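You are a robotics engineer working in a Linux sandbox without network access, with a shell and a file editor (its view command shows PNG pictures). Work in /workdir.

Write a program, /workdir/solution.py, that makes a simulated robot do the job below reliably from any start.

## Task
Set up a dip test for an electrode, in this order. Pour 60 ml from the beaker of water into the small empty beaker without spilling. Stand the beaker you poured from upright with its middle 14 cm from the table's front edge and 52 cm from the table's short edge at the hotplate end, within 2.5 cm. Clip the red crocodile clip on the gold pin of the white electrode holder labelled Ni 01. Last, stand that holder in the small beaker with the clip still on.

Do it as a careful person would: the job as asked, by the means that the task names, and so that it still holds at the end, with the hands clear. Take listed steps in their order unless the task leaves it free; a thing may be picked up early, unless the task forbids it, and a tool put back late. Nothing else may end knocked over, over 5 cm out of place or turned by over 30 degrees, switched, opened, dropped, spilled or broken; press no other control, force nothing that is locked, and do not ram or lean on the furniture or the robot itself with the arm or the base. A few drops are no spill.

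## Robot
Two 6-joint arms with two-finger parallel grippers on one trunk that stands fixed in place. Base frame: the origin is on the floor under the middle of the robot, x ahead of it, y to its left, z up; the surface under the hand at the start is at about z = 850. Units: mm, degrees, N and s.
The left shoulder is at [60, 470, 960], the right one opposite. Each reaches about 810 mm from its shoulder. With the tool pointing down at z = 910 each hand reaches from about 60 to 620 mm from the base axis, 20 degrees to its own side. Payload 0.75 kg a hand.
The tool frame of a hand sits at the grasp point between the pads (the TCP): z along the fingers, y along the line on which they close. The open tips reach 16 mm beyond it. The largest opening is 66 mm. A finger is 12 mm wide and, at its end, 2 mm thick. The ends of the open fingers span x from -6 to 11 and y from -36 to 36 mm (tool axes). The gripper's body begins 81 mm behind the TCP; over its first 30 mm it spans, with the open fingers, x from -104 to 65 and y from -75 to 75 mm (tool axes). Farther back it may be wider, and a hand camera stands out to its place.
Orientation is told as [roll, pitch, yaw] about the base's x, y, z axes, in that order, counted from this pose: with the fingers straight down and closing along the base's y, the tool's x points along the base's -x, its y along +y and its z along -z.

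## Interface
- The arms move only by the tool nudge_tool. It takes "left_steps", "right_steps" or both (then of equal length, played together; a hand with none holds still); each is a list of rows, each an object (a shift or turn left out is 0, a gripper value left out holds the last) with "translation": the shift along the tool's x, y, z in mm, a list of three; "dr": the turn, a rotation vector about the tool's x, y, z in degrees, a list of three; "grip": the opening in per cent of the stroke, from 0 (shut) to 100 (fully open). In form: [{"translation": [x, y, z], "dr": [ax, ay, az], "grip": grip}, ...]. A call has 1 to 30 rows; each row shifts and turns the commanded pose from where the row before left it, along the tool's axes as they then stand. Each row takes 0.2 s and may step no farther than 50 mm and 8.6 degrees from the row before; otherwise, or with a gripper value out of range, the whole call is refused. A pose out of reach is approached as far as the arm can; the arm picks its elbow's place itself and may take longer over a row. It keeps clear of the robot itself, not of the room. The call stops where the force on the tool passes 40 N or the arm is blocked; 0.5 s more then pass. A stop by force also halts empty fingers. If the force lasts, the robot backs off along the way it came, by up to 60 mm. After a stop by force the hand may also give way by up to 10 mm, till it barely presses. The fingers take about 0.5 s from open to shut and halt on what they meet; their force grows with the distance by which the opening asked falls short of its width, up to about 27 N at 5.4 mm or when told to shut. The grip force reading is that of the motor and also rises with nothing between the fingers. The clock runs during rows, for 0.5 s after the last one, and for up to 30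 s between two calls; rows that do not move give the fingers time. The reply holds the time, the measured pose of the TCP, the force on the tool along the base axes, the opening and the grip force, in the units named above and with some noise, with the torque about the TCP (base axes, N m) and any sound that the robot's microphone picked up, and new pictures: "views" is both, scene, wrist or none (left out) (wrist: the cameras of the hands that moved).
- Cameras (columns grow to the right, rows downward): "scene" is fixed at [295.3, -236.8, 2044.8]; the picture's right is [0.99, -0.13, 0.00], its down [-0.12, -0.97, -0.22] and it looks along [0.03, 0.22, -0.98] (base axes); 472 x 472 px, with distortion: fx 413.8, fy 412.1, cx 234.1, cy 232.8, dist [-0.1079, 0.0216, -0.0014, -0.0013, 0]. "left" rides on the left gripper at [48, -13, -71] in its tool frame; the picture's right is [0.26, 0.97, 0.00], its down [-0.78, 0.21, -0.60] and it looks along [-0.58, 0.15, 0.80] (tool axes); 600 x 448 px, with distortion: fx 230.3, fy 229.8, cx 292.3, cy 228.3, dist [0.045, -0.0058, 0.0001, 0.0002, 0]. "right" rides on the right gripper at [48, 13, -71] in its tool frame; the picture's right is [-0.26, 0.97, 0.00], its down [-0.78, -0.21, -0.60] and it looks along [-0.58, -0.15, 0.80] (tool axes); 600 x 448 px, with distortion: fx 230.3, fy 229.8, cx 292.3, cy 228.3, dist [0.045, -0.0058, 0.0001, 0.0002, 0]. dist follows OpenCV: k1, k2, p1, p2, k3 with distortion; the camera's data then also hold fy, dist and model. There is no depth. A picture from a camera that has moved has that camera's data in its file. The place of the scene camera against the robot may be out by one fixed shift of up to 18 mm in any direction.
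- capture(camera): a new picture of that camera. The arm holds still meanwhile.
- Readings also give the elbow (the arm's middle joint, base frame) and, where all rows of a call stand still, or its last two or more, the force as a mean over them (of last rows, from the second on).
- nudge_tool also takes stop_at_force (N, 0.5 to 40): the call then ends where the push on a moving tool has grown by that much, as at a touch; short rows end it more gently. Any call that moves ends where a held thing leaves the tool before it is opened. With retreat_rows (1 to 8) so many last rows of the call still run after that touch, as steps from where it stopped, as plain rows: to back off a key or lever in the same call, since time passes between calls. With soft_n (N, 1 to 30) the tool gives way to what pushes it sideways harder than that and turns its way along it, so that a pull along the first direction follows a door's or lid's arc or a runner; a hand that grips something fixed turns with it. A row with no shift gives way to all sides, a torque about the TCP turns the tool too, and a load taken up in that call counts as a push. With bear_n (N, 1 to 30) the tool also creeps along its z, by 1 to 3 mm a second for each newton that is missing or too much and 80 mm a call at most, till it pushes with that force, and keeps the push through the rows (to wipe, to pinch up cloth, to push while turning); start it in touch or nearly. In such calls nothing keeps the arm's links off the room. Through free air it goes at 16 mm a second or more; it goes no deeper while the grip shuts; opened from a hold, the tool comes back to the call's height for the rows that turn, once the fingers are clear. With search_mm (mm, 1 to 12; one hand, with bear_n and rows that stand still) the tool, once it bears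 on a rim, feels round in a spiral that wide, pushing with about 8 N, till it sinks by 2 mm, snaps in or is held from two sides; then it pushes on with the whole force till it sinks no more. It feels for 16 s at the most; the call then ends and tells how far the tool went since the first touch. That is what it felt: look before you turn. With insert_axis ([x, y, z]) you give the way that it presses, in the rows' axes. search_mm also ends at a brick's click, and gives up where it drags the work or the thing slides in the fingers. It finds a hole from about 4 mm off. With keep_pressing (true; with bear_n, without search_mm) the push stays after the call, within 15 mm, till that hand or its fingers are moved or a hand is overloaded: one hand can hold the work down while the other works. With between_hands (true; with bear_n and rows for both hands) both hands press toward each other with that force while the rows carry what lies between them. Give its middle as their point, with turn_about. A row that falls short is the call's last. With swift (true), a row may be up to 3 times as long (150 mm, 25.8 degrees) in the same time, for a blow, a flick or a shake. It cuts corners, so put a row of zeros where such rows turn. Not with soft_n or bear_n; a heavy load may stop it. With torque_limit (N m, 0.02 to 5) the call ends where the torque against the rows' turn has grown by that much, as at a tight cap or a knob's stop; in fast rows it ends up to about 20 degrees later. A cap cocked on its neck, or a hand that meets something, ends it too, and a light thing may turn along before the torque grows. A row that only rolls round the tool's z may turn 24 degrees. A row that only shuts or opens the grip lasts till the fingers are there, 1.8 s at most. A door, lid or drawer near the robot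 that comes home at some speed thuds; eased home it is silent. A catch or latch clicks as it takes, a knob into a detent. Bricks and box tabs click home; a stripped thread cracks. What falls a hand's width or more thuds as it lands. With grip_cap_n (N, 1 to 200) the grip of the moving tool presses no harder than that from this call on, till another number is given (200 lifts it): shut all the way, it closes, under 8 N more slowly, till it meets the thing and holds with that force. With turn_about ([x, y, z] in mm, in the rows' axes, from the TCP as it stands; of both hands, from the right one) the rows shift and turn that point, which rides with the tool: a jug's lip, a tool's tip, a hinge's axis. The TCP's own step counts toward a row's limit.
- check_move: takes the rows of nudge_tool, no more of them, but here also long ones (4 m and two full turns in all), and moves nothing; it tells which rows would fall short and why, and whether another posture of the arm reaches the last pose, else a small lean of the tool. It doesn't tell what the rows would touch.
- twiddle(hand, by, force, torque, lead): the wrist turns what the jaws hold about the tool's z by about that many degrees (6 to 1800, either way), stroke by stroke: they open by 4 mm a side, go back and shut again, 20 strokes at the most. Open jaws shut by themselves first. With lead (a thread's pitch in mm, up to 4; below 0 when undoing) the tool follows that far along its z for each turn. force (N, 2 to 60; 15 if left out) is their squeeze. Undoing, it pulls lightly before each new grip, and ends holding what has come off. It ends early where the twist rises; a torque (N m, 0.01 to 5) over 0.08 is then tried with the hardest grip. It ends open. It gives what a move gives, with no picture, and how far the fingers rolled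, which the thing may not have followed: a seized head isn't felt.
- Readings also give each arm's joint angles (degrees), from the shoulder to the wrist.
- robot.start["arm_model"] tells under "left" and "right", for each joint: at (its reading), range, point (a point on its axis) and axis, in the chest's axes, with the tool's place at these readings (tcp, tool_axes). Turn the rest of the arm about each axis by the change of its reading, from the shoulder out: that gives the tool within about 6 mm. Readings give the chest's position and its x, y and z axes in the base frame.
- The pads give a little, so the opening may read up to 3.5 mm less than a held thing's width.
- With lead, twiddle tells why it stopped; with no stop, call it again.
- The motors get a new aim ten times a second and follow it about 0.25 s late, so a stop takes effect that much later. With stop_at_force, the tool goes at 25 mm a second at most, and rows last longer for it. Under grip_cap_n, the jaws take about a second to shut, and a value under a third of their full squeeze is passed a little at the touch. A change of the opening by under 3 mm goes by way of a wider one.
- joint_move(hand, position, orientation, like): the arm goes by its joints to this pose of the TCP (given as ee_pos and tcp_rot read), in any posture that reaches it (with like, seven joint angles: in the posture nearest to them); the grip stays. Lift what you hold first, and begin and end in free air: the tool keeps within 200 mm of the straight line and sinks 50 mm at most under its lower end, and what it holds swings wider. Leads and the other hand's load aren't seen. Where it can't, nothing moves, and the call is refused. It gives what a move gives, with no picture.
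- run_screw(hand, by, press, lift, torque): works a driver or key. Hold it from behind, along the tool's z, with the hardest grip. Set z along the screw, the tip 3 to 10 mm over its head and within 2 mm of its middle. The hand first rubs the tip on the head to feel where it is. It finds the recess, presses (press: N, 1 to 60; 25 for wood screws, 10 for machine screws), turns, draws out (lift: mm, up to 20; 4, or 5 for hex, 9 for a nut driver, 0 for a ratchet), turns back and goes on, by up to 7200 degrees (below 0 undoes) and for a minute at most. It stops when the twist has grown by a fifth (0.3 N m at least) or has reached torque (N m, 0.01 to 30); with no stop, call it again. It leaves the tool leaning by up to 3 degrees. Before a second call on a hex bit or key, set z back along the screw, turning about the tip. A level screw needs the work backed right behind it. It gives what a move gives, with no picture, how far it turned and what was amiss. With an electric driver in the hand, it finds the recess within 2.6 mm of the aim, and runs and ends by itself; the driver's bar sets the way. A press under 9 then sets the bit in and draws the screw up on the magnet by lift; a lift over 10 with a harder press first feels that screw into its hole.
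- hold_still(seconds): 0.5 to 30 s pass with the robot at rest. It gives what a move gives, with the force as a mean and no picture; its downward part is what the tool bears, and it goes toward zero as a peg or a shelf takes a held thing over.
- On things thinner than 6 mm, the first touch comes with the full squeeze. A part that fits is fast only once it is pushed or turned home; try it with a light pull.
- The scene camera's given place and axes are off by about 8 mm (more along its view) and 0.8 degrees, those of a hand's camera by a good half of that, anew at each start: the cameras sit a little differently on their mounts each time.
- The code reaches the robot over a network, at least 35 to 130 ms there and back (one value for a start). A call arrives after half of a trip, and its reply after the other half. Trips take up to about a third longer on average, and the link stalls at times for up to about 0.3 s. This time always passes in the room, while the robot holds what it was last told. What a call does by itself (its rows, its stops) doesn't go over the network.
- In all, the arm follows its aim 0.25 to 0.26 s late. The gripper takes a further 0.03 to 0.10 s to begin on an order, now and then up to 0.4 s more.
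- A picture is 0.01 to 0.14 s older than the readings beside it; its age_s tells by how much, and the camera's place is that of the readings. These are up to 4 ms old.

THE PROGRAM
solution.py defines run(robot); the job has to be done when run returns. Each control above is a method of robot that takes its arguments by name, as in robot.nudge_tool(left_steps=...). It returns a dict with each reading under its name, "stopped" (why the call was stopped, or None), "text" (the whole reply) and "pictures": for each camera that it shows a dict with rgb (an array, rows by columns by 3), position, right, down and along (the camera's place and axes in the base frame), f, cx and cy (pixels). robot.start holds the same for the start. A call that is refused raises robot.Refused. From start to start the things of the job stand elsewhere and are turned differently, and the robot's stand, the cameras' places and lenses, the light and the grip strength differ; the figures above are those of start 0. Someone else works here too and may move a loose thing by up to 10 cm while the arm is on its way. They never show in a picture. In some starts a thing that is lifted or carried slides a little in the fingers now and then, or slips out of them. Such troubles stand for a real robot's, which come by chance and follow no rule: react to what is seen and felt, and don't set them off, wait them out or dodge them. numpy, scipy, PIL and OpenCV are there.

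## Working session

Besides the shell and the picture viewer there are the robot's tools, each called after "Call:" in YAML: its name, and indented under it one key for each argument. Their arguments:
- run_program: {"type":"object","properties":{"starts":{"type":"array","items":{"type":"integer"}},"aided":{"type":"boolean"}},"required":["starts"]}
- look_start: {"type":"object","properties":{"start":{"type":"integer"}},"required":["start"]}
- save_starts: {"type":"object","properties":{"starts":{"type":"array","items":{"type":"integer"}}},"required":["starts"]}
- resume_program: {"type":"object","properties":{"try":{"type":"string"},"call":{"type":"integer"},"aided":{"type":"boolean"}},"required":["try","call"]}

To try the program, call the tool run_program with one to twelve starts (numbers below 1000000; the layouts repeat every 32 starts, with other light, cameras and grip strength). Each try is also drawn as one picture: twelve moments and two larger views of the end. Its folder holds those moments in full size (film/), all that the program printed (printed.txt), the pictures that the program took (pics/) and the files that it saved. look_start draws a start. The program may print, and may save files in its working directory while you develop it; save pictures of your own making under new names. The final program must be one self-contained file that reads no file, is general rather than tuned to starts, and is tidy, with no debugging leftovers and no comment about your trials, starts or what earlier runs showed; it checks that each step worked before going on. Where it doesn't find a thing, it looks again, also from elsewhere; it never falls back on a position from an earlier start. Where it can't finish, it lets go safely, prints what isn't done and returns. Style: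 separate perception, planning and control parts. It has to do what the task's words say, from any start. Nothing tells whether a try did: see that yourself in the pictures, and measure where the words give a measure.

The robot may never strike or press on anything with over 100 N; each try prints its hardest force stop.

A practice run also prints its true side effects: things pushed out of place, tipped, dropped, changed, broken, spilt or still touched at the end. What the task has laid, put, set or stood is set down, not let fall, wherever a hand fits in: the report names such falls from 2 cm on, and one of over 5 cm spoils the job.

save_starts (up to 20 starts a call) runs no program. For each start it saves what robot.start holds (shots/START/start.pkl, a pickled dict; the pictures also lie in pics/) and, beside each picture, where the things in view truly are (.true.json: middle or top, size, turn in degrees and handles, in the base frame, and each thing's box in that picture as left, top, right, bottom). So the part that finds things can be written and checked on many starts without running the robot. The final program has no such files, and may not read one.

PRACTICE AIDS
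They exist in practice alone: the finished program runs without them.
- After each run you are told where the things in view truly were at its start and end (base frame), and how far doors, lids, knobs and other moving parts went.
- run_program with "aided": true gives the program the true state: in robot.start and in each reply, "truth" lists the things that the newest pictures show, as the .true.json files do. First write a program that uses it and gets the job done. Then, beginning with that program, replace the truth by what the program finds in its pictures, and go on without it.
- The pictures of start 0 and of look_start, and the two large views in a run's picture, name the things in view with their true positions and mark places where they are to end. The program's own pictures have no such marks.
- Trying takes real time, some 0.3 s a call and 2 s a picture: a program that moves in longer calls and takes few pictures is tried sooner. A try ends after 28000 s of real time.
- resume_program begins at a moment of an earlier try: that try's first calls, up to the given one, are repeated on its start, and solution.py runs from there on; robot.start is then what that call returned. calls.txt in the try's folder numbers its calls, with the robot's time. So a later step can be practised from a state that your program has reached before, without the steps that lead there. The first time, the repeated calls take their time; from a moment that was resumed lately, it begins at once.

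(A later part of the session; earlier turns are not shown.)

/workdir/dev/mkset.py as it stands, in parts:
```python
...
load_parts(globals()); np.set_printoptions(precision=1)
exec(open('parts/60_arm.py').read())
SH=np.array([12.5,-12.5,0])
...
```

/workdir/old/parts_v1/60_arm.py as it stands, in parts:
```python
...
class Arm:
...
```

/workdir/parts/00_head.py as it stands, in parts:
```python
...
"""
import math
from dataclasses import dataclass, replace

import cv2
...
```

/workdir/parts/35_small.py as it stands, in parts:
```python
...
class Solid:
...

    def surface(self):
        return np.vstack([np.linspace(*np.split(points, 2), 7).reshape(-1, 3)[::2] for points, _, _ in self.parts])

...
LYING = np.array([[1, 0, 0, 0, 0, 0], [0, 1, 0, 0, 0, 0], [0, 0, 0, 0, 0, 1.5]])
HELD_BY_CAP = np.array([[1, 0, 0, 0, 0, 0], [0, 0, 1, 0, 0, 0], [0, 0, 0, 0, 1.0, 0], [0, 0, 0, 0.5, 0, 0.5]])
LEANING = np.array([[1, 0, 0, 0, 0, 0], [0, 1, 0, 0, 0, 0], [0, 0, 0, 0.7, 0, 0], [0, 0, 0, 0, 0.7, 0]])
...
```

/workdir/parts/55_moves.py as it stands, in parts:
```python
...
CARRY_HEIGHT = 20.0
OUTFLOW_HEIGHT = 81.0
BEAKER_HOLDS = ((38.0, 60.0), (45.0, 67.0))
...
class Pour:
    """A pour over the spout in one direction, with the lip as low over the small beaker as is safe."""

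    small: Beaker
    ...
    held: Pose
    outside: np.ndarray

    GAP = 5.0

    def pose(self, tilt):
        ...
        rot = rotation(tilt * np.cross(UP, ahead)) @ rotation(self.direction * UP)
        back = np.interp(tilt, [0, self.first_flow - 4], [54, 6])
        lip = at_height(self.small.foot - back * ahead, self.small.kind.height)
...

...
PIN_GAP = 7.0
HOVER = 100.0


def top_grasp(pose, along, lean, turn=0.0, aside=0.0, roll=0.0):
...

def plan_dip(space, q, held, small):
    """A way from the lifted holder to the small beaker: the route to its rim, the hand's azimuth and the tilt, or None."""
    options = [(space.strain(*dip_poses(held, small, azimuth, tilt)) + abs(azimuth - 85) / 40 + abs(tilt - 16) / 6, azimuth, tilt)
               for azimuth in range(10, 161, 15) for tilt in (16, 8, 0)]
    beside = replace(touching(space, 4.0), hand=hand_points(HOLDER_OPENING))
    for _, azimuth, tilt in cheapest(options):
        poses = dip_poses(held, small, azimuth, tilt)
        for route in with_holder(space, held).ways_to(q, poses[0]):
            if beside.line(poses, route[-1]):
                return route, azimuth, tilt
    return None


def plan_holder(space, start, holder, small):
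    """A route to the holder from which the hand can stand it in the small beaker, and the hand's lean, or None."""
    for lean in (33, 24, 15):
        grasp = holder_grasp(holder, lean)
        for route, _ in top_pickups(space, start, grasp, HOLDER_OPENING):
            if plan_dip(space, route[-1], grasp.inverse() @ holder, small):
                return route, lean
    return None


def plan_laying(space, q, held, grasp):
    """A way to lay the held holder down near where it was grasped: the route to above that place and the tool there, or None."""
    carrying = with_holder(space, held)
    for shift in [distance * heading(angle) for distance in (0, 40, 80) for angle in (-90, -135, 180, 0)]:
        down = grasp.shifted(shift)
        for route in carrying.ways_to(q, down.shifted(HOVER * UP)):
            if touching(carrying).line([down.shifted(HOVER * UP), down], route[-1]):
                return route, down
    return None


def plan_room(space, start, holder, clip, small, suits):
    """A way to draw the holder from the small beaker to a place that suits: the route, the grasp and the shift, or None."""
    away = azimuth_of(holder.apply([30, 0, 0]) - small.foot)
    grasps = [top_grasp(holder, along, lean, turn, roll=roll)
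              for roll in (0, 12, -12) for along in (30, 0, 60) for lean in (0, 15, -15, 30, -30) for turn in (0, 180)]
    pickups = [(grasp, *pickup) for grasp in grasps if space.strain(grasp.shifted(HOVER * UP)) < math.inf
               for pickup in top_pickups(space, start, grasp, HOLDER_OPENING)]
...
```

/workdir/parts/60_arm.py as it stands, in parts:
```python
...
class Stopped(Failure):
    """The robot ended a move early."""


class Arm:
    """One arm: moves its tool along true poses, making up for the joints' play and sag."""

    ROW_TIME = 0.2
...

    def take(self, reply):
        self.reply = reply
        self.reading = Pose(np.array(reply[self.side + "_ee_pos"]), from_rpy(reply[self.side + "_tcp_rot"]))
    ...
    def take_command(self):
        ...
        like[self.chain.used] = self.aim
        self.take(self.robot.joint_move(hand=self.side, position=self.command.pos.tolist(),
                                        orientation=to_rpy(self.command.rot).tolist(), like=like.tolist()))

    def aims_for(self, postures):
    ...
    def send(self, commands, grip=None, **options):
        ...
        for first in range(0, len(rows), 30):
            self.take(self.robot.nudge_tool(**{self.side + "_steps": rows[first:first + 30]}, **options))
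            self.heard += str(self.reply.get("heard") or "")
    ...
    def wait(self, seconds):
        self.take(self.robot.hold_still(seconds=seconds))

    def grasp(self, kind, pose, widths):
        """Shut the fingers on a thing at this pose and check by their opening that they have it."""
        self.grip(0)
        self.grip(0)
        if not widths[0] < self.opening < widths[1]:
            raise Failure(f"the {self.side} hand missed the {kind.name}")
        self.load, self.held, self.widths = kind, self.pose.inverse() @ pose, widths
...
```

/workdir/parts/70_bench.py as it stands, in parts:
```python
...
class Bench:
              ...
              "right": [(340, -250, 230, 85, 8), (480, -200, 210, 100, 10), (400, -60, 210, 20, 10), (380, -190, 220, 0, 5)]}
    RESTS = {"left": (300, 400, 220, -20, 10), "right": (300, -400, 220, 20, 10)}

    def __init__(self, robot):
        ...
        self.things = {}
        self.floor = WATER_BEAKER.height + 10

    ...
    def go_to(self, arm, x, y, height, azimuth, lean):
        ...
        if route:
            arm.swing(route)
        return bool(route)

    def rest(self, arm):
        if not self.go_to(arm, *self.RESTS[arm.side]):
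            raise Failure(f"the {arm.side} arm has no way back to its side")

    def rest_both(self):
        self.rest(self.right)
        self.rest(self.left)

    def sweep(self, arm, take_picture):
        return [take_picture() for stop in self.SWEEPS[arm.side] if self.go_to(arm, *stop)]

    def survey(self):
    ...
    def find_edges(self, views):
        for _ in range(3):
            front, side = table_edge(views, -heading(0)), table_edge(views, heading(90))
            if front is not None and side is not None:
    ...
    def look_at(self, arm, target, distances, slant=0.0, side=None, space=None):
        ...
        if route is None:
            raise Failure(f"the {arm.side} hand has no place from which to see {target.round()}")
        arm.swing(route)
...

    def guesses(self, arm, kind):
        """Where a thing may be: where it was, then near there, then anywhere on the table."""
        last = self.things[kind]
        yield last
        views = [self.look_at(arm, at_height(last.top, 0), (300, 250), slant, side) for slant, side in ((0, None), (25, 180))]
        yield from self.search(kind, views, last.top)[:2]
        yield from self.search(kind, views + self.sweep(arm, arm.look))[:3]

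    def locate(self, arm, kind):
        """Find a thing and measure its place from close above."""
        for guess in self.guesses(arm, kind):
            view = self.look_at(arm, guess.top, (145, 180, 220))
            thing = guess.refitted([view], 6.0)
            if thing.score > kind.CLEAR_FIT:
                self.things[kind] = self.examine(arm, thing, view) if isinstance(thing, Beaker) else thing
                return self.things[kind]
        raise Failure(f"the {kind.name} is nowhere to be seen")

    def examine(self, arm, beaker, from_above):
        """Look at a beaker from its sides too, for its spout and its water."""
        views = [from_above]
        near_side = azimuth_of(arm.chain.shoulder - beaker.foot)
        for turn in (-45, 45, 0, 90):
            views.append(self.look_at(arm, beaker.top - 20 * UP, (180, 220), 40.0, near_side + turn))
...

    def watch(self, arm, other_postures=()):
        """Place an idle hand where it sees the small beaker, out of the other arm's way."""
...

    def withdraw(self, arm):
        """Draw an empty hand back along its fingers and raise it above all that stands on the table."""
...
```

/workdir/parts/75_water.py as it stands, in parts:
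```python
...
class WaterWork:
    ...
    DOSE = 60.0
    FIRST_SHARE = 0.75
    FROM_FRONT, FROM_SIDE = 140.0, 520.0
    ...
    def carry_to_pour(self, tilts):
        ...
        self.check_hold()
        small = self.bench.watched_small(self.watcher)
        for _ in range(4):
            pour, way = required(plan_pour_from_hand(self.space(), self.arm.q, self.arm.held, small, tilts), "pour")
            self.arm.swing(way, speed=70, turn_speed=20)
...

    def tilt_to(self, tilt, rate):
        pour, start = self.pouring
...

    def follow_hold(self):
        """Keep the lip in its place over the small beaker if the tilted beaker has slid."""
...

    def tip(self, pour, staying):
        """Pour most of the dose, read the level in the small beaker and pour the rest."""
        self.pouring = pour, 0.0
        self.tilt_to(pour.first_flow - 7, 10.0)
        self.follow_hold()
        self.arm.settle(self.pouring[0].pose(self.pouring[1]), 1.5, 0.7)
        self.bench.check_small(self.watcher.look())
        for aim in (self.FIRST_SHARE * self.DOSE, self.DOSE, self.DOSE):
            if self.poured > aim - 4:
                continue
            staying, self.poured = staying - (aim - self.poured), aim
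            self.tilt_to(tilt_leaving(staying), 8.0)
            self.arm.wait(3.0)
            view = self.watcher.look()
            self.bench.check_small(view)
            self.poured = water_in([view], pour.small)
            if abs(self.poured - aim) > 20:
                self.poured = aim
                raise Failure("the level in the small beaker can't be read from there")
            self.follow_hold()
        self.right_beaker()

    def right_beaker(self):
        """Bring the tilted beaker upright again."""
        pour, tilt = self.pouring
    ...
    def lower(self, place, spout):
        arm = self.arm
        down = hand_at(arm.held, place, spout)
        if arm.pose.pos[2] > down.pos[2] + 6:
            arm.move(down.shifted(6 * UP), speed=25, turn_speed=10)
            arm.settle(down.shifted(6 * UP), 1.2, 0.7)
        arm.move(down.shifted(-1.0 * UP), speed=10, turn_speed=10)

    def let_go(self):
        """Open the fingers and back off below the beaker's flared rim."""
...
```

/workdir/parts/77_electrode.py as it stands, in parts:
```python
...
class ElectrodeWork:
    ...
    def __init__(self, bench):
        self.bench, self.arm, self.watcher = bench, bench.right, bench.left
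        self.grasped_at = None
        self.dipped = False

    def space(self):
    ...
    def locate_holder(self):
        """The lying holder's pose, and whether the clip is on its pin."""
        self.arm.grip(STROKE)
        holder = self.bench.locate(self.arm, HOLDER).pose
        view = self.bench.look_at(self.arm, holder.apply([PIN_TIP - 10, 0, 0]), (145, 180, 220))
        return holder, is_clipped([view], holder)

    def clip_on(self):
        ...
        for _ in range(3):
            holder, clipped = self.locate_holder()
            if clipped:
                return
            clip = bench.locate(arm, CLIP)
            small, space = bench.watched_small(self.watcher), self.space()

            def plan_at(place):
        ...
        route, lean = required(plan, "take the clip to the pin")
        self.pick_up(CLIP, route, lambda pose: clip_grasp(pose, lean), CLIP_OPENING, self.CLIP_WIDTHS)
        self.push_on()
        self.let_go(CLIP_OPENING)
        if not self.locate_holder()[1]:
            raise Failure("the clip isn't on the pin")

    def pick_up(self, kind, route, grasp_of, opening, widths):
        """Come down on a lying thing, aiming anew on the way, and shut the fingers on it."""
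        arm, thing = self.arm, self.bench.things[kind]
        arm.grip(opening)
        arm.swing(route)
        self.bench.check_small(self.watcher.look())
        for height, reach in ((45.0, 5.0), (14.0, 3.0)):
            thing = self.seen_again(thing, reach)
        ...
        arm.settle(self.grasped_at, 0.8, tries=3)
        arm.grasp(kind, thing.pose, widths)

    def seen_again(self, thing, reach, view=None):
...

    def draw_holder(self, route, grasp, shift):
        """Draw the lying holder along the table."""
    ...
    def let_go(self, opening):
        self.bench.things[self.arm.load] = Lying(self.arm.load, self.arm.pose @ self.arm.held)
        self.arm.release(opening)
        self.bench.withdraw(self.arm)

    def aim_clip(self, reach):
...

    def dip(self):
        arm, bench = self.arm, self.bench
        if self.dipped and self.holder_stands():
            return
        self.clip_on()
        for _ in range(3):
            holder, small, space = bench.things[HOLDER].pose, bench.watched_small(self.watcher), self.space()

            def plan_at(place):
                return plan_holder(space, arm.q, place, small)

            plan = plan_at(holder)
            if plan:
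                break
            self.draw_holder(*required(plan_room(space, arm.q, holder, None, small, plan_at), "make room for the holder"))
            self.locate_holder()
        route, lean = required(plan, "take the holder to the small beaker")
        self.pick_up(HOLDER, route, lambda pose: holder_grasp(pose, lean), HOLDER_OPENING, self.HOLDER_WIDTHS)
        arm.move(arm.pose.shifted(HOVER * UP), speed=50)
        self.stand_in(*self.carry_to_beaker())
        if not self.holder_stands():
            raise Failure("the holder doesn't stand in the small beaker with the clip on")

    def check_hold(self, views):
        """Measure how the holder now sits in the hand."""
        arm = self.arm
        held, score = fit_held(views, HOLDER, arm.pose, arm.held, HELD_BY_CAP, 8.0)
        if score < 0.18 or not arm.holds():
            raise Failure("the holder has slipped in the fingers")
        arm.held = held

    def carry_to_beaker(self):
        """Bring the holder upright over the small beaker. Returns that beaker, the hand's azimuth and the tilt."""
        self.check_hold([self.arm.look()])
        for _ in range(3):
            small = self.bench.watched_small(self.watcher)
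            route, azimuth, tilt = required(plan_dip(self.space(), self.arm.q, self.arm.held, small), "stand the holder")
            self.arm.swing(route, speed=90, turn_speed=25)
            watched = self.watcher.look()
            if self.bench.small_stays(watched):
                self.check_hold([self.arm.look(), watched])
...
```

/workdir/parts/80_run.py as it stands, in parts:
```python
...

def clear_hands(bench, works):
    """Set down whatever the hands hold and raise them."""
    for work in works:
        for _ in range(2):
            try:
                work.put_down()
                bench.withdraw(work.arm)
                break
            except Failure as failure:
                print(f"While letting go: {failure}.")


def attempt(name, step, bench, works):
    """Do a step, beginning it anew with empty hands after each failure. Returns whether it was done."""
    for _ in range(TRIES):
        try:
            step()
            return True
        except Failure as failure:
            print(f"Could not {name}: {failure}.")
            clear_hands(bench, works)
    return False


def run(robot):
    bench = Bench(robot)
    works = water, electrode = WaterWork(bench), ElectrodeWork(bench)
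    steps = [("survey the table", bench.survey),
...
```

```bash
cd /workdir && for r in 020_start2 020_start24; do echo == $r; grep -A32 "grasped red" runs/$r/log.txt | cut -c1-170 | head -34; done; python - <<'E'
import pickle,numpy as np
s=pickle.load(open('/workdir/shots/0/start.pkl','rb')); print(s['arm_model']['right']['range'])
E
```

```text
== 020_start2
[122] grasped red clip 21.2 [-26.3   4.3  17.8]
[124]   held clip_on/push_on/aim_clip v46 holes 41 0.16>0.36 by [-0.5  1.7  0. ] [-0.   0.  -0.4] 
          old err [-0.  -1.1 -0.5] tilt 87.9/88 az 0/-89.0 new err [ 0.5  0.4 -0.4] tilt 87.9/88 az 0/-89.0
[124]   refit push_on/aim_clip/seen_again v46 holes 41 0.40 by [ 0.7 -0.5] err [ 0.1 -1.   0.4] tilt 88.0/88 az -0/-90.0
[134]   held clip_on/push_on/aim_clip v47 holes 39 0.35>0.36 by [ 0.  -0.2  0. ] [0. 0. 0.] 
          old err [ 1.  -0.3  0.2] tilt 87.5/88 az -0/-90.0 new err [ 1.  -0.5  0.2] tilt 87.5/88 az -0/-90.0
[134]   refit push_on/aim_clip/seen_again v47 holes 39 0.38 by [ 0.1 -0.4] err [ 0.2 -1.2  0.4] tilt 88.0/88 az -0/-90.0
[144]   held clip_on/push_on/aim_clip v48 holes 38 0.36>0.36 by [-0.   0.1  0. ] [0.  0.  0.1] 
          old err [ 1.  -0.1 -0.2] tilt 88.0/88 az 0/-90.0 new err [ 1.   0.1 -0.2] tilt 88.0/88 az -0/-90.0
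[144]   refit push_on/aim_clip/seen_again v48 holes 38 0.38 by [0.1 0. ] err [ 0.3 -1.2  0.4] tilt 88.0/88 az -0/-90.0
[157]   refit clip_on/push_on/seen_again v49 holes 35 0.37 by [14.2  2.7] err [-1.5 -0.6  0.4] tilt 88.0/88 az -0/-89.0
[159]   refit clip_on/push_on/seen_again v50 holes 34 0.36 by [ 1.1 -0. ] err [-0.4 -0.7  0.4] tilt 88.0/88 az -0/-89.0
[161]   held clip_on/push_on/aim_clip v51 holes 33 0.36>0.36 by [ 0.2 -0.3  0. ] [ 0.  -0.   0.4] 
          old err [ 1.1 -0.3  0.2] tilt 88.1/88 az -0/-90.0 new err [ 0.8 -0.5  0.1] tilt 88.1/88 az -0/-90.0
[161]   refit push_on/aim_clip/seen_again v51 holes 33 0.38 by [-0.2  0.1] err [-0.6 -0.6  0.4] tilt 88.0/88 az -0/-89.0
[171]   held clip_on/push_on/aim_clip v52 holes 33 0.36>0.36 by [-0.1 -0.1  0. ] [ 0. -0. -0.] 
          old err [ 0.2 -0.5 -0.4] tilt 87.9/88 az -1/-91.0 new err [ 0.4 -0.6 -0.4] tilt 87.9/88 az -1/-91.0
[171]   refit push_on/aim_clip/seen_again v52 holes 33 0.36 by [-0.2 -0.1] err [-0.9 -0.6  0.4] tilt 88.0/88 az -0/-89.0
[181]   held clip_on/push_on/aim_clip v53 holes 34 0.36>0.36 by [0.1 0.  0. ] [ 0.  -0.   0.1] 
          old err [ 0.8 -0.   0.3] tilt 87.9/88 az -0/-90.0 new err [0.7 0.1 0.3] tilt 87.9/88 az -1/-90.0
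[181]   refit push_on/aim_clip/seen_again v53 holes 34 0.38 by [0.1 0.3] err [-0.8 -0.6  0.4] tilt 88.0/88 az -1/-89.0
[193] >>>   !! 193 None snap ['heard: snap']
[194]   refit clip_on/push_on/seen_again v54 holes 29 0.31 by [ 7.  -1.3] err [ 0.2 -1.3 -0.6] tilt 88.0/89 az 0/-90.0
[196]   refit clip_on/push_on/seen_again v55 holes 32 0.31 by [-8.9  1.5] err [ 1.4 -0.9 -1.6] tilt 88.0/88 az -0/-90.0
[203]   refit clip_on/locate_holder/locate v56 holes 165 0.43 by [-2.   2.3] err [-0.7 -0.5 -0.6] tilt 88.0/90 az 0/-90.0
[203] located right electrode holder 0.43 err [-0.7 -0.5 -0.6] tilt 88.0/90 az 0/-90.0 
[205]   clip on pin 0.3s 0.39 [-15.    0.4  -2.8]
[211]   refit clip_on/locate_holder/locate v59 holes 166 0.44 by [-0.2  0.1] err [-0.9 -0.7 -0.6] tilt 88.0/90 az -0/-90.0
[211] located right electrode holder 0.44 err [-0.9 -0.7 -0.6] tilt 88.0/90 az -0/-90.0 
[213]   clip on pin 0.3s 0.40 [-14.5  -0.   -0.4]
[214]   refit dip/watched_small/small_stays v61 holes 173 0.21 by [ 1.  -1.3] err [ 1.2 -1.2 -0.5] tilt 0.0/0 az -82/-81.0
[218]   refit pick_up/check_small/small_stays v62 holes 171 0.24 by [ 0.9 -0.5] err [ 1.2 -0.4 -0.5] tilt 0.0/0 az -82/-81.0
[219]   refit dip/pick_up/seen_again v63 holes 144 0.40 by [-0.  -0.1] err [-0.9 -0.5 -0.6] tilt 88.0/90 az 0/-90.0
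== 020_start24
[189] grasped red clip 21.2 [-27.4   3.4  17.6]
[191]   held clip_on/push_on/aim_clip v68 holes 28 0.04>0.33 by [-0.3  2.8  0. ] [ 0.   0.  -0.2] 
          old err [ 1.1 -3.  -0.8] tilt 88.0/88 az 0/-89.0 new err [ 1.5 -0.3 -0.7] tilt 88.0/88 az 0/-89.0
[191]   refit push_on/aim_clip/seen_again v68 holes 28 0.38 by [ 0.1 -0.4] err [-0.5 -0.9  0.4] tilt 88.0/88 az -0/-90.0
[201]   held clip_on/push_on/aim_clip v69 holes 27 0.34>0.34 by [-0.2 -0.1  0. ] [-0.  0.  0.] 
          old err [ 0.8 -0.6 -0.5] tilt 88.0/88 az -0/-90.0 new err [ 1.  -0.7 -0.4] tilt 88.0/88 az -0/-90.0
[201]   refit push_on/aim_clip/seen_again v69 holes 27 0.36 by [0. 0.] err [-0.5 -0.9  0.4] tilt 88.0/88 az -0/-90.0
[203]   held clip_on/push_on/aim_clip v70 holes 28 0.34>0.34 by [ 0.2 -0.1  0. ] [ 0.  -0.   0.1] 
          old err [ 1.4 -0.8 -1.2] tilt 87.9/88 az -0/-90.0 new err [ 1.2 -0.9 -1.2] tilt 87.9/88 az -0/-90.0
[203]   refit push_on/aim_clip/seen_again v70 holes 28 0.36 by [ 0.3 -0.2] err [-0.2 -1.   0.4] tilt 88.0/88 az -0/-90.0
[215] >>>   !! 215 None snap ['heard: snap']
[216]   refit clip_on/push_on/seen_again v71 holes 28 0.32 by [ 5.7 -0.3] err [ 1.5 -0.8 -0.6] tilt 88.0/88 az 1/-89.0
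[218]   refit clip_on/push_on/seen_again v72 holes 27 0.33 by [-7.4  1.1] err [ 3.1 -0.7 -2.6] tilt 88.0/88 az 1/-89.0
[225]   refit clip_on/locate_holder/locate v73 holes 167 0.43 by [-3.4  2.9] err [-0.2 -0.1 -0.6] tilt 88.0/90 az 0/-89.0
[225] located right electrode holder 0.43 err [-0.2 -0.1 -0.6] tilt 88.0/90 az 0/-89.0 
[227]   clip on pin 0.3s 0.38 [-14.8  -0.1   0.6]
[233]   refit clip_on/locate_holder/locate v76 holes 152 0.41 by [-0.2 -0.1] err [-0.5 -0.  -0.6] tilt 88.0/90 az 1/-89.0
[233] located right electrode holder 0.41 err [-0.5 -0.  -0.6] tilt 88.0/90 az 1/-89.0 
[235]   clip on pin 0.3s 0.37 [-14.6   0.5  -3.4]
[236]   refit dip/watched_small/small_stays v78 holes 152 0.17 by [ 0.4 -2.1] err [ 1.3 -1.3 -0.5] tilt 0.0/0 az -170/-167.0
[239]   refit pick_up/check_small/small_stays v79 holes 149 0.20 by [-0.1 -1.5] err [ 0.8 -0.8 -0.5] tilt 0.0/0 az -170/-167.0
[240]   refit dip/pick_up/seen_again v80 holes 134 0.40 by [ 0.2 -0.3] err [-0.2 -0.  -0.6] tilt 88.0/90 az 1/-89.0
[242]   refit dip/pick_up/seen_again v81 holes 69 0.41 by [-0.2 -0.1] err [-0.4 -0.1 -0.6] tilt 88.0/90 az 1/-89.0
[244]   refit dip/pick_up/seen_again v82 holes 40 0.40 by [0.3 0.1] err [-0.1 -0.1 -0.6] tilt 88.0/90 az 1/-89.0
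[256] grasped electrode holder 13.1 [ 4.2 -0.1 12. ]
[258]   held dip/carry_to_beaker/check_hold v83 holes 130 0.29>0.35 by [-3.1 -0.5  6.2] [0.5 2.4 0.6] 
          old err [-0.4  0.2 -1.6] tilt 87.8/90 az 1/-89.0 new err [ 0.4  0.7 -7.1] tilt 89.7/90 az 0/-89.0
[259]   refit carry_to_beaker/watched_small/small_stays v84 holes 158 0.19 by [-0.4 -0.5] err [ 0.6  0.3 -0.5] tilt 0.0/0 az -170/-167.0
[259] plan_dip 0.0s [85, 16]
[262]   refit dip/carry_to_beaker/small_stays v85 holes 150 0.13 by [ 0.1 -2.2] err [ 1.1 -1.4 -0.5] tilt 0.0/0 az -170/-167.0
[263]   refit carry_to_beaker/watched_small/small_stays v86 holes 153 0.13 by [ 0.2 -2.3] err [ 1.1 -1.5 -0.5] tilt 0.0/0 az -170/-167.0
[263] >>> Could not stand the holder in the small beaker: the left hand has no place from which to see [341.   7. 921.].
[264]   refit put_down/watched_small/small_stays v87 holes 152 0.12 by [ 0.2 -2.4] err [ 1.2 -1.7 -0.5] tilt 0.0/0 az -170/-167.0
[[-175.0, 175.0], [-104.0, 70.0], [0.0, 0.0], [2.0, 178.0], [-175.0, 175.0], [-105.0, 126.0], [-175.0, 175.0]]
```

```bash
cd /workdir && python - <<'E'
import re
def sub(f,a,b,n=1):
    s=open('parts/'+f).read(); assert s.count(a)>=1,(f,a); assert n==0 or s.count(a)==n,(f,a,s.count(a)); open('parts/'+f,'w').write(s.replace(a,b))
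def between(f,a,b,new):
    s=open('parts/'+f).read(); i=s.index(a); j=len(s) if b is None else s.index(b,i+1); open('parts/'+f,'w').write(s[:i]+new+s[j:])
# ---- pour
F='55_moves.py'
sub(F,"OUTFLOW_HEIGHT = 81.0","OUTFLOW_HEIGHT = 82.0")
sub(F,'''    """A pour over the spout in one direction, with the lip as low over the small beaker as is safe."""
''','''    """A pour over the spout in one direction, with the lip low over the small beaker and short of its middle."""
''')
sub(F,"    outside: np.ndarray\n\n    GAP","    outside: np.ndarray\n    short: float = 8.5\n\n    GAP")
sub(F,"[0, self.first_flow - 4], [54, 6])","[0, self.first_flow - 5], [54, self.short])")
between(F,"def plan_dip(",None,'''def plan_dip(space, q, held, small):
    """A way from the lifted holder to the small beaker: the route to its rim, the hand's azimuth and the tilt, or None."""
    options = [(space.strain(*dip_poses(held, small, azimuth, tilt)) + abs(azimuth - 85) / 40 + abs(tilt - 16) / 6, azimuth, tilt)
               for azimuth in range(10, 161, 15) for tilt in (16, 8, 0)]
    beside = replace(touching(space, 4.0), hand=hand_points(HOLDER_OPENING))
    for _, azimuth, tilt in cheapest(options):
        poses = dip_poses(held, small, azimuth, tilt)
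        for route in with_holder(space, held).ways_to(q, poses[0]):
            if beside.line(poses, route[-1]):
                return route, azimuth, tilt
    return None


def plan_holder(space, start, holder, small):
    """A route to the holder from which the hand can stand it in the small beaker, or None.

    With it come the hand's lean, its azimuth at the beaker and the postures that the arm will pass."""
    for lean in (33, 24, 15):
        grasp = holder_grasp(holder, lean)
        held = grasp.inverse() @ holder
        for route, low in top_pickups(space, start, grasp, HOLDER_OPENING):
            dip = plan_dip(space, route[-1], held, small)
            if dip:
                stops = [low, route[-1], *dip[0]]
                stops += [nearest(space.calibration.postures(pose), stops[-1]) for pose in dip_poses(held, small, *dip[1:])]
                return route, lean, dip[1], [q for a, b in zip(stops, stops[1:]) for q in np.linspace(a, b, 4)]
    return None


def laying_pose(space, q, held, grasp):
    """Where to lay the lifted holder down: as near to its grasp as there is room."""
    space, start = touching(with_holder(space, held), 3.0), space.calibration.tool(q)
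    places = [grasp.shifted(distance * heading(angle)) for distance in (0, 40, 80) for angle in (-90, -135, 180, 0)]
    return next((down for down in places if space.line([start, down.shifted(HOVER * UP), down], q)), grasp)


def plan_room(space, start, holder, clip, small, suits):
    """A way to draw and turn the lying holder to a place that suits: the route, the grasp and its end, or None."""
    middle = holder.apply([30, 0, 0])
    away, askew = azimuth_of(middle - small.foot), azimuth_of(holder.rot[:, 0])
    grasps = [top_grasp(holder, along, lean, turn, roll=roll)
              for roll in (0, 12, -12) for along in (30, 0, 60) for lean in (0, 15, -15, 30, -30) for turn in (0, 180)]
    pickups = [(grasp, *pickup) for grasp in grasps if space.strain(grasp.shifted(HOVER * UP)) < math.inf
               for pickup in top_pickups(space, start, grasp, HOLDER_OPENING)]
    shifts = [distance * heading(away + angle) for distance in (30, 50, 70) for angle in (0, -40, 40, -80, 80)]
    shifts += [share * (at_height(HOLDER_HOME, middle[2] - TABLE_Z) - middle) for share in (0.3, 0.6, 1.0)]
    turns = (0.0,) if abs(askew) < 25 else (-askew, -askew / 2, 0.0)
    for moved in [holder.turned(turn * UP, middle).shifted(shift) for shift in shifts for turn in turns]:
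        swept = np.vstack([pose.apply(HOLDER.surface()) for pose in sampled([holder, moved], angle=10.0)[1:]])
        if clip is not None and cKDTree(swept).query(clip.apply(CLIP.surface()))[0].min() < 12:
            continue
        if min(beaker.distance(swept) for beaker in space.beakers) < 0 or not suits(moved):
            continue
        for grasp, route, q in pickups:
            end = moved @ holder.inverse() @ grasp
            if replace(touching(space), hand=hand_points(HOLDER_OPENING)).line([grasp, end, end.shifted(HOVER * UP)], q):
                return route, grasp, end
    return None
''')
sub(F,"HOVER = 100.0\n","HOVER = 100.0\nHOLDER_HOME = (400.0, -150.0)\n")

F='35_small.py'
sub(F,"HELD_BY_CAP = np.array([[1, 0, 0, 0, 0, 0], [0, 0, 1, 0, 0, 0], [0, 0, 0, 0, 1.0, 0], [0, 0, 0, 0.5, 0, 0.5]])",
      "HELD_BY_CAP = np.array([[1, 0, 0, 0, 0, 0], [0, 0, 1, 0, 0, 0], [0, 0, 0, 0, 1.0, 0]])")

# ---- arm
F='60_arm.py'
sub(F,'''    def take(self, reply):
''','''    def order(self, control, **arguments):
        """Call one of the robot's controls and take in its readings."""
        try:
            self.take(control(**arguments))
        except self.robot.Refused as refusal:
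            raise Failure(f"the robot refused an order for its {self.side} arm ({refusal})") from refusal

    def take(self, reply):
''')
sub(F,'''        self.take(self.robot.joint_move(hand=self.side, position=self.command.pos.tolist(),
                                        orientation=to_rpy(self.command.rot).tolist(), like=like.tolist()))
''','''        self.order(self.robot.joint_move, hand=self.side, position=self.command.pos.tolist(),
                   orientation=to_rpy(self.command.rot).tolist(), like=like.tolist())
''')
sub(F,'''self.take(self.robot.nudge_tool(**{self.side + "_steps": rows[first:first + 30]}, **options))''','''self.order(self.robot.nudge_tool, **{self.side + "_steps": rows[first:first + 30]}, **options)''')
sub(F,"self.take(self.robot.hold_still(seconds=seconds))","self.order(self.robot.hold_still, seconds=seconds)")
sub(F,'''    """The robot ended a move early."""
''','''    """The robot ended a move early."""


class Hidden(Failure):
    """A hand has no place from which to see something."""
''')

# ---- bench
F='70_bench.py'
sub(F,'''    RESTS = {''','''    OVER_BEAKERS, OVER_HOLDER = 94.0, 140.0
    RESTS = {''')
sub(F,"self.floor = WATER_BEAKER.height + 10","self.floor = self.OVER_BEAKERS")
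sub(F,'raise Failure(f"the {arm.side} hand has no place','raise Hidden(f"the {arm.side} hand has no place')
between(F,"    def guesses(","    def examine(",'''    def guesses(self, arm, kind):
        """Where a thing may be: where it was, then near there, then anywhere on the table."""
        last, views = self.things[kind], []
        yield last
        with suppress(Hidden):
            for slant, side in ((0, None), (25, 180)):
                views.append(self.look_at(arm, at_height(last.top, 0), (300, 250), slant, side))
            yield from self.search(kind, views, last.top)[:2]
        views += self.sweep(arm, arm.look) or [arm.look()]
        yield from self.search(kind, views)[:3]

    def locate(self, arm, kind):
        """Find a thing and measure its place from close above."""
        for guess in self.guesses(arm, kind):
            with suppress(Hidden):
                view = self.look_at(arm, guess.top, (145, 180, 220))
                thing = guess.refitted([view], 6.0)
                if thing.score > kind.CLEAR_FIT:
                    self.things[kind] = self.examine(arm, thing, view) if isinstance(thing, Beaker) else thing
                    return self.things[kind]
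        raise Failure(f"the {kind.name} is nowhere to be seen")

''')
between(F,"    def watch(","    def withdraw(",'''    def watch(self, arm, other_postures=(), side=90.0):
        """Place an idle hand where it sees the small beaker, out of the other arm's way."""
        space = self.space(arm, other_postures=other_postures)
        target = self.things[SMALL_BEAKER].top
        if arm is self.right:
            return self.look_at(arm, target, (180, 220, 260), 45.0, -side, space)
        return self.look_at(arm, target + 20 * UP, (210, 250, 300), 50.0, side, space)

    def small_stays(self, view):
        """Whether a watching hand's picture shows the small beaker where it was. If it shows it elsewhere, that is noted."""
        small = self.things[SMALL_BEAKER]
        seen = small.refitted([view], 5.0)
        if seen.score > 0.125 and norm(seen.foot - small.foot) < 3.5:
            return True
        seen = self.search(SMALL_BEAKER, [view], small.top)[0]
        if seen.score > SMALL_BEAKER.CLEAR_FIT:
            self.things[SMALL_BEAKER] = replace(small, foot=seen.foot)
        return False

    def check_small(self, view):
        if not self.small_stays(view):
            raise Failure("the small beaker isn't where it was")

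    def watched_small(self, arm):
        """The small beaker, found anew if the watching hand no longer sees it in its place."""
        if not self.small_stays(arm.look()):
            if self.other(arm).load is None:
                self.rest(self.other(arm))
            self.locate(arm, SMALL_BEAKER)
            self.watch(arm)
        return self.things[SMALL_BEAKER]

''')
sub('00_head.py',"import math\n","import math\nfrom contextlib import suppress\n")

# ---- water
F='75_water.py'
sub(F,"FIRST_SHARE = 0.75","FIRST_SHARE = 0.85")
between(F,"    def tilt_to(","    def follow_hold(",'''    def tilt_to(self, tilt, rate, shorts=()):
        """Tilt the beaker, then bring its lip forward in these steps, as the stream weakens and curls back."""
        pour, start = self.pouring
        rows = 1 + int(abs(tilt - start) / (rate * Arm.ROW_TIME))
        poses = [pour.pose(angle) for angle in np.linspace(start, tilt, rows + 1)[1:]]
        for short in shorts:
            pour = replace(pour, short=min(short, pour.short))
            poses.append(pour.pose(tilt))
        self.pouring = pour, tilt
        self.arm.trace(poses)

''')
between(F,"    def tip(","    def right_beaker(",'''    def tip(self, pour, staying):
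        """Pour most of the dose briskly, read the level in the small beaker and pour the rest."""
        self.pouring = pour, 0.0
        self.tilt_to(pour.first_flow - 8, 10.0)
        self.follow_hold()
        self.arm.settle(self.pouring[0].pose(self.pouring[1]), 1.5, 0.7)
        self.arm.wait(1.5)
        self.bench.check_small(self.watcher.look())
        for aim in (self.FIRST_SHARE * self.DOSE, self.DOSE, self.DOSE):
            if self.poured > aim - 3:
                continue
            staying, self.poured = staying - (aim - self.poured), aim
            self.tilt_to(tilt_leaving(staying), 13.0, (7.0, 4.0, 1.0))
            self.arm.wait(2.5)
            views = [self.watcher.look(), self.watcher.look()]
            self.bench.check_small(views[-1])
            level = water_in(views, pour.small)
            if abs(level - aim) > 20:
                raise Failure("the level in the small beaker can't be read from there")
            self.poured = level
            self.follow_hold()
        self.right_beaker()

''')
sub(F,'''            small = self.bench.watched_small(self.watcher)
            beaker = arm.pose @ arm.held
''','''            self.bench.small_stays(self.watcher.look())
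            small, beaker = self.bench.things[SMALL_BEAKER], arm.pose @ arm.held
''')

# ---- electrode
F='77_electrode.py'
sub(F,'''        self.grasped_at = None
        self.dipped = False
''','''        self.grasped_at, self.way_back = None, []
        self.clipped = False
''')
sub(F,'''        """The lying holder's pose, and whether the clip is on its pin."""
        self.arm.grip(STROKE)
        holder = self.bench.locate(self.arm, HOLDER).pose
        view = self.bench.look_at(self.arm, holder.apply([PIN_TIP - 10, 0, 0]), (145, 180, 220))
        return holder, is_clipped([view], holder)
''','''        """Find the lying holder and see whether the clip is on its pin. Returns its pose."""
        self.arm.grip(STROKE)
        holder = self.bench.locate(self.arm, HOLDER).pose
        self.bench.floor = Bench.OVER_BEAKERS
        view = self.bench.look_at(self.arm, holder.apply([PIN_TIP - 10, 0, 0]), (145, 180, 220))
        self.clipped = is_clipped([view], holder)
        return holder
''')
sub(F,'''            holder, clipped = self.locate_holder()
            if clipped:
                return
            clip = bench.locate(arm, CLIP)
            small, space = bench.watched_small(self.watcher), self.space()
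''','''            holder = self.locate_holder()
            if self.clipped:
                return
            clip = bench.locate(arm, CLIP)
            small, space = bench.watched_small(self.watcher), self.space()
''')
sub(F,'''        self.pick_up(CLIP, route, lambda pose: clip_grasp(pose, lean), CLIP_OPENING, self.CLIP_WIDTHS)
        self.push_on()
        self.let_go(CLIP_OPENING)
        if not self.locate_holder()[1]:
            raise Failure("the clip isn't on the pin")

    def pick_up(self, kind, route, grasp_of, opening, widths):
        """Come down on a lying thing, aiming anew on the way, and shut the fingers on it."""
        arm, thing = self.arm, self.bench.things[kind]
        arm.grip(opening)
        arm.swing(route)
        self.bench.check_small(self.watcher.look())
''','''        arm.swing(route)
        self.pick_up(CLIP, lambda pose: clip_grasp(pose, lean), CLIP_OPENING, self.CLIP_WIDTHS)
        self.push_on()
        self.let_go(CLIP_OPENING)
        self.locate_holder()
        if not self.clipped:
            raise Failure("the clip isn't on the pin")

    def pick_up(self, kind, grasp_of, opening, widths):
        """Come down on a lying thing, aiming anew on the way, and shut the fingers on it."""
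        arm, thing = self.arm, self.bench.things[kind]
        arm.grip(opening)
        self.bench.check_small(self.watcher.look())
''')
sub(F,'''        arm.grasp(kind, thing.pose, widths)
''','''        arm.grasp(kind, thing.pose, widths)
''')
between(F,"    def draw_holder(","    def let_go(",'''    def draw_holder(self, route, grasp, end):
        """Draw the lying holder along the table."""
        hold = self.bench.things[HOLDER].pose.inverse() @ grasp
        self.arm.swing(route)
        self.pick_up(HOLDER, lambda pose: pose @ hold, HOLDER_OPENING, self.HOLDER_WIDTHS)
        self.arm.move(self.grasped_at.shifted(3 * UP), end.shifted(3 * UP), end, speed=25, turn_speed=20)
        self.let_go(HOLDER_OPENING)

''')
sub(F,'''        self.bench.things[self.arm.load] = Lying(self.arm.load, self.arm.pose @ self.arm.held)
        self.arm.release(opening)
        self.bench.withdraw(self.arm)
''','''        arm = self.arm
        pose = arm.pose @ arm.held
        self.bench.things[arm.load] = Lying(arm.load, replace(pose, pos=at_height(pose.pos, arm.load.height)))
        arm.release(opening)
        self.bench.withdraw(arm)
''')
sub(F,"        for _ in range(2):\n            for reach","        for _ in range(3):\n            for reach")
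between(F,"    def dip(",None,'''    def dip(self):
        arm, bench = self.arm, self.bench
        if bench.floor == Bench.OVER_HOLDER and self.holder_stands():
            return
        if not self.clipped:
            self.clip_on()
        for _ in range(3):
            holder, small, space = bench.things[HOLDER].pose, bench.watched_small(self.watcher), self.space()

            def plan_at(place):
                return plan_holder(space, arm.q, place, small)

            plan = plan_at(holder)
            if plan:
                break
            self.draw_holder(*required(plan_room(space, arm.q, holder, None, small, plan_at), "make room for the holder"))
            self.locate_holder()
        route, lean, azimuth, postures = required(plan, "take the holder to the small beaker")
        arm.swing(route)
        bench.watch(self.watcher, postures, azimuth + 60)
        self.pick_up(HOLDER, lambda pose: holder_grasp(pose, lean), HOLDER_OPENING, self.HOLDER_WIDTHS)
        arm.held = arm.held.shifted(-arm.held.pos * [0, 1, 0])
        arm.move(arm.pose.shifted(HOVER * UP), speed=50)
        self.stand_in(self.carry_to_beaker())
        if not self.holder_stands():
            raise Failure("the holder doesn't stand in the small beaker with the clip on")

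    def carry_to_beaker(self):
        """Bring the holder upright over the small beaker and measure how it hangs. Returns the poses of the dip."""
        arm, small = self.arm, self.bench.things[SMALL_BEAKER]
        route, azimuth, tilt = required(plan_dip(self.space(), arm.q, arm.held, small), "stand the holder")
        self.way_back = [arm.q]
        arm.swing(route, speed=90, turn_speed=25)
        self.way_back = route[::-1] + self.way_back
        arm.look()
        watched = self.watcher.look()
        self.bench.check_small(watched)
        held, score = fit_held([watched], HOLDER, arm.pose, arm.held, HELD_BY_CAP, 14.0)
        if score < 0.15 or not arm.holds():
            raise Failure("the holder has slipped in the fingers")
        arm.held = held
        return dip_poses(held, small, azimuth, tilt)

    def stand_in(self, poses):
        arm = self.arm
        over, down, away = poses
        self.bench.floor = Bench.OVER_HOLDER
        arm.move(over, speed=30, turn_speed=15)
        arm.move(down.shifted(10 * UP), speed=30)
        arm.settle(down.shifted(10 * UP))
        arm.move(down, speed=10)
        arm.release(22.0, HOLDER_OPENING)
        self.way_back = []
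        arm.move(away, speed=30)
        self.bench.withdraw(arm)

    def holder_stands(self):
        """Whether both hands see the holder standing in the small beaker with the clip on its pin."""
        bench, small = self.bench, self.bench.things[SMALL_BEAKER]
        self.arm.grip(STROKE)
        views = [bench.look_at(self.arm, small.top, (220, 260, 300), 45.0, -90.0), self.watcher.look()]
        holder, score = holder_in_beaker(views, small)
        return score > 0.15 and is_clipped(views, holder)

    def put_down(self):
        """After a failure, lay down what the hand holds."""
        arm, self.clipped = self.arm, False
        if arm.load and arm.opening > 0.7:
            while self.way_back:
                arm.swing([self.way_back.pop(0)], speed=60, turn_speed=25)
            if arm.pose.pos[2] > TABLE_Z + 50:
                down = laying_pose(self.space(), arm.q, arm.held, self.grasped_at)
                arm.move(down.shifted(HOVER * UP), down, speed=40)
            else:
                arm.move(replace(arm.pose, pos=at_height(arm.pose.pos, self.grasped_at.pos[2] - TABLE_Z + 0.5)), speed=25)
        if arm.load:
            self.way_back = []
            self.let_go(CLIP_OPENING)
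''')

F='80_run.py'
between(F,"def clear_hands(","def run(",'''def clear_hands(bench, works):
    """Set down whatever the hands hold and raise them. Returns whether both are empty."""
    for work in works:
        for _ in range(3):
            try:
                work.put_down()
                bench.withdraw(work.arm)
                break
            except Failure as failure:
                print(f"While letting go: {failure}.")
    return all(work.arm.load is None for work in works)


def attempt(name, step, bench, works):
    """Do a step, beginning it anew with empty hands after each failure. Returns whether it was done."""
    for _ in range(TRIES):
        try:
            step()
            return True
        except Failure as failure:
            print(f"Could not {name}: {failure}.")
            if not clear_hands(bench, works):
                break
    return False


''')
E
./build.sh; cat dev/t13.py | head -60
```

```text
2305 solution.py
exec(open('dev/t12.py').read().split("if __name__")[0])
tilts=(tilt_leaving(150),tilt_leaving(90)); rng=np.random.default_rng(int(sys.argv[1])); MOVE=len(sys.argv)==3
for s in list(range(int(sys.argv[1])%2,32,2))*(3 if MOVE else 1) if len(sys.argv)<4 else [4,13]:
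    water,small,goal,e=scene(s); t0=time.time(); txt=''
    holder=HOLDER.lying(e+[66-32.5,-170,0],0); clip=CLIP.lying(e+[146-5.5,-251-1,0],90)
    while MOVE:
        s2=replace(small,foot=small.foot+rng.uniform(50,100)*heading(rng.uniform(0,360))); w2=water
        if rng.random()<.3: s2,w2=small,replace(water,foot=water.foot+rng.uniform(50,100)*heading(rng.uniform(0,360)))
        if norm(s2.foot-w2.foot)>85 and s2.distance(holder.apply(HOLDER.surface()))>15 and s2.distance(clip.apply(CLIP.surface()))>15 and min(s2.foot[0],w2.foot[0])>e[0]-134+50 and norm(s2.foot-goal)>70: small,water=s2,w2; break
    for k in range(3):
        sp=space(L,[water,small],e,floor=95)
        P=plan_pour(sp,L.q,water,small,tilts)
        if P: break
        T=plan_turn(sp,L.q,water,small,goal,tilts)
        if T is None: txt+=' NOTURN'; break
        txt+=' turn %d->%d moved %d'%(water.spout,T[3],norm(T[2]-water.foot)); water=replace(water,spout=T[3],foot=T[2])
    if P is None: txt+=' NO POUR %s %s'%(water.foot,small.foot)
    else:
        route,pour,way=P; hi=pour.held.inverse(); way=np.array(way)
        q0=nearest(L.calibration.postures(pour.pose(0)),way[-20])
        S=plan_standing(sp,q0,pour.held,places_around(goal,small),range(-180,180,15))
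        txt+=' aside %d dir %d stand %s'%(-azimuth_of(hi.rot[:,2]),pour.direction,S and len(S[0]))
    t1=time.time()
    sp=space(R,[replace(water,foot=goal),small],e,floor=85)
    C=plan_clipping(sp,R.q,clip,holder); H=plan_holder(sp,R.q,holder,small); M=''
    if not(C and H):
        M=plan_room(sp,R.q,holder,clip,small,lambda h:plan_clipping(sp,R.q,clip,h) and plan_holder(sp,R.q,h,small)); M='NO ROOM %s'%small.foot if M is None else ('room',M[2][:2],holder.local(M[1].pos))
    if not MOVE or 'NO' in txt+str(M) or 'None' in txt: print(s,'%.1fs'%(t1-t0),txt,'| %.1fs'%(time.time()-t1),(small.foot-holder.pos)[:2],'clip',C and C[1],'holder',H and H[1],M)
```

```bash
cd /workdir && cat > dev/ed.py <<'E'
def sub(f,a,b,n=1):
    s=open('/workdir/parts/'+f).read(); assert s.count(a)>=1,(f,a); assert n==0 or s.count(a)==n,(f,a,s.count(a)); open('/workdir/parts/'+f,'w').write(s.replace(a,b))
def between(f,a,b,new):
    s=open('/workdir/parts/'+f).read(); i=s.index(a); j=len(s) if b is None else s.index(b,i+1); open('/workdir/parts/'+f,'w').write(s[:i]+new+s[j:])
E
python - <<'E'
import sys; sys.path.insert(0,'dev')
from ed import *
F='77_electrode.py'
sub(F,'''        self.way_back = [arm.q]
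''','''        self.way_back, self.bench.floor = [arm.q], Bench.OVER_HOLDER
''')
sub(F,'''        self.bench.floor = Bench.OVER_HOLDER
        arm.move(over''','''        arm.move(over''')
sub(F,'''        pose = arm.pose @ arm.held
        self.bench.things[arm.load] = Lying(arm.load, replace(pose, pos=at_height(pose.pos, arm.load.height)))
''','''        self.bench.things[arm.load] = Lying(arm.load, arm.load.laid(arm.pose @ arm.held))
''')
sub('35_small.py','''    def surface(self):
''','''    def laid(self, pose):
        """The lying pose that is nearest to any pose."""
        spot, azimuth = pose.apply([self.red_spot, 0, 0]), azimuth_of(pose.rot[:, 0])
        return min((self.lying(spot, azimuth, roll) for roll in self.rolls), key=lambda lying: lying.gap(pose)[1])

    def surface(self):
''')
sub('60_arm.py','''        self.grip(0)
        self.grip(0)
        if not widths[0] < self.opening < widths[1]:
''','''        opening = self.opening
        self.grip(0)
        self.grip(0)
        if not widths[0] < self.opening < widths[1]:
            self.release(opening)
''')
sub('75_water.py','''        for _ in range(3):
            if norm(self.bench.locate(''','''        for _ in range(3):
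            self.bench.rest(self.watcher)
            if norm(self.bench.locate(''')
s=open('dev/t13.py').read().replace("('room',M[2][:2],holder.local(M[1].pos))","('room',(M[2].pos-M[1].pos)[:2],holder.local(M[1].pos))").replace("H and H[1],M","H and H[1:3],M")
open('dev/t13.py','w').write(s)
E
cat dev/t12.py | head -40; (python dev/t13.py 0 > /tmp/a0 2>&1 & python dev/t13.py 1 > /tmp/a1 2>&1; wait; cat /tmp/a0 /tmp/a1 | cut -c1-170)
```

```text
import sys; sys.path.insert(0,'dev')
from util import *; from layouts import layouts
load_parts(globals(),'[0-6]'); SH=np.array([12.5,-11.8,0])
class Rb: start=pickle.load(open('shots/0/start.pkl','rb'))
L,R=Arm(Rb,'left'),Arm(Rb,'right')
for a in (L,R): a.calibration.values[12:]=SH
def qat(a,p,az,ln): return nearest(a.calibration.postures(Pose(np.array(p,float),tool_rotation(az,ln))),np.array([0,0,90,0,90,0]))
L.q=qat(L,(300,400,1070),-20,10); R.q=qat(R,(300,-400,1070),20,10)
LAY=layouts()
def scene(s):
    T=LAY[s]; f=lambda n:at_height(np.array(T[n]['centre'])+SH,0); e=np.array(T['optical table front edge']['top'])+SH
    return Beaker(WATER_BEAKER,f('rinse beaker'),T['rinse beaker']['yaw']),Beaker(SMALL_BEAKER,f('small beaker'),T['small beaker']['yaw']),at_height(e+[6,100,0],0),e
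def space(a,beakers,e,**k):
    o=L if a is R else R
    return Space(a.calibration,a.outside(),cKDTree(arm_points(o.calibration,o.q,o.outside())),beakers,e[0]-134+470,**k)
if __name__=='__main__':
  tilts=(tilt_leaving(150),tilt_leaving(90)); print(tilts,tilt_leaving(95),tilt_leaving(0))
  for s in range(int(sys.argv[1]),32,2):
    water,small,goal,e=scene(s); t0=time.time(); sp=space(L,[water,small],e,floor=95)
    P=plan_pour(sp,L.q,water,small,tilts)
    if P is None: print(s,'NO PLAN',water.foot,water.spout,'%.1fs'%(time.time()-t0)); continue
    route,pour,way=P; t1=time.time(); hi=pour.held.inverse(); way=np.array(way)
    q0=nearest(L.calibration.postures(pour.pose(0)),way[-20])
    S=plan_standing(sp,q0,pour.held,places_around(goal,small))
    print(s,'%.1fs'%(t1-t0),'spout',water.spout,'aside %d h %d dir %d'%(-azimuth_of(hi.rot[:,2]),hi.pos[2],pour.direction),'fall',np.array([pour.fall(t) for t in (38,47,57)]),'min q5 %.0f q2 %.0f'%(abs(way[:,4]).min(),way[:,2].min()),'n',len(way),'top %.0f'%max((L.calibration.tool(q)@pour.held).pos[2]-850 for q in way[:-20]),S and (len(S[0]),S[1]-goal,S[2]))
0 0.5s  aside -29 dir -105 stand 13 | 0.1s [ 63.5 132. ] clip 10 holder (33, 85) 
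2 1.3s  aside -44 dir -45 stand 9 | 0.1s [-17.5 154. ] clip 10 holder (33, 85) 
4 0.7s  aside 0 dir -135 stand 15 | 2.2s [-35.5  71. ] clip None holder None ('room', array([ 20.34, -22.05]), array([60.53,  0.  , 13.83]))
6 0.4s  aside -59 dir -135 stand 19 | 0.1s [62.5 57. ] clip 20 holder (33, 85) 
8 0.3s  aside -44 dir -150 stand 21 | 0.1s [62.5 69. ] clip 10 holder (33, 85) 
10 13.5s  turn 96->-143 moved 122 aside -44 dir -150 stand 7 | 0.1s [-91.5 156. ] clip 30 holder (33, 85) 
12 0.3s  aside 59 dir 45 stand 19 | 0.1s [ 43.5 134. ] clip 10 holder (33, 85) 
14 0.7s  aside 59 dir -45 stand 5 | 0.1s [ 23.5 162. ] clip 10 holder (33, 85) 
16 0.6s  aside 29 dir 0 stand 17 | 0.1s [ 18.5 100. ] clip 30 holder (33, 85) 
18 0.9s  aside 29 dir 0 stand 13 | 0.1s [-18.5 164. ] clip 10 holder (33, 85) 
20 0.4s  aside -45 dir -135 stand 19 | 0.1s [57.5 64. ] clip 30 holder (33, 85) 
22 0.6s  aside -44 dir -135 stand 15 | 0.1s [ 16.5 110. ] clip 30 holder (33, 85) 
24 3.5s  turn 154->-117 moved 0 aside -29 dir -120 stand 7 | 0.1s [-26.5 171. ] clip 10 holder (33, 85) 
26 0.6s  aside -29 dir -150 stand 7 | 0.1s [-86.5 171. ] clip 20 holder (33, 85) 
28 0.5s  aside -44 dir -135 stand 17 | 0.1s [ 54.5 122. ] clip 20 holder (33, 85) 
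30 1.0s  aside -29 dir -105 stand 7 | 0.1s [-50.5 115. ] clip 10 holder (33, 85) 
1 0.8s  aside -29 dir -90 stand 5 | 0.1s [  2.5 186. ] clip 30 holder (33, 85) 
3 1.3s  aside 15 dir 30 stand 21 | 0.1s [-15.5 116. ] clip 10 holder (33, 85) 
5 0.9s  aside 29 dir 15 stand 19 | 0.1s [24.5 99. ] clip 10 holder (33, 85) 
7 0.9s  aside -15 dir -90 stand 9 | 0.1s [ 16.5 111. ] clip 10 holder (33, 85) 
9 0.9s  aside 14 dir 30 stand 15 | 0.1s [ 28.5 174. ] clip 10 holder (33, 85) 
11 10.0s  turn 115->-121 moved 156 aside -44 dir -120 stand 9 | 0.1s [  4.5 154. ] clip 10 holder (33, 85) 
13 0.5s  aside 44 dir 45 stand 25 | 2.5s [ 1.5 70. ] clip 10 holder None ('room', array([ 11.31, -27.79]), array([63.58,  0.  , 12.03]))
15 3.9s  turn 118->-121 moved 0 aside -29 dir -120 stand 5 | 0.1s [-48.5 170. ] clip 10 holder (33, 85) 
17 3.0s  turn 95->-121 moved 0 aside -44 dir -120 stand 13 | 0.1s [ 34.5 106. ] clip 10 holder (33, 85) 
19 1.2s  aside 45 dir -45 stand 13 | 0.1s [-37.5 108. ] clip 30 holder (33, 85) 
21 0.8s  aside -44 dir -135 stand 11 | 0.1s [-15.5 126. ] clip 10 holder (33, 85) 
23 0.2s  aside -59 dir -180 stand 15 | 0.1s [-84.5 115. ] clip 10 holder (33, 85) 
25 0.3s  aside -44 dir -135 stand 17 | 0.1s [ 64.5 113. ] clip 10 holder (33, 85) 
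27 0.7s  aside 29 dir 45 stand 17 | 0.1s [  0.5 175. ] clip 10 holder (33, 85) 
29 1.3s  aside -29 dir -60 stand 5 | 0.1s [ 40.5 158. ] clip 10 holder (33, 85) 
31 0.9s  aside 15 dir 30 stand 23 | 0.1s [27.5 64. ] clip 10 holder (33, 85) 
```

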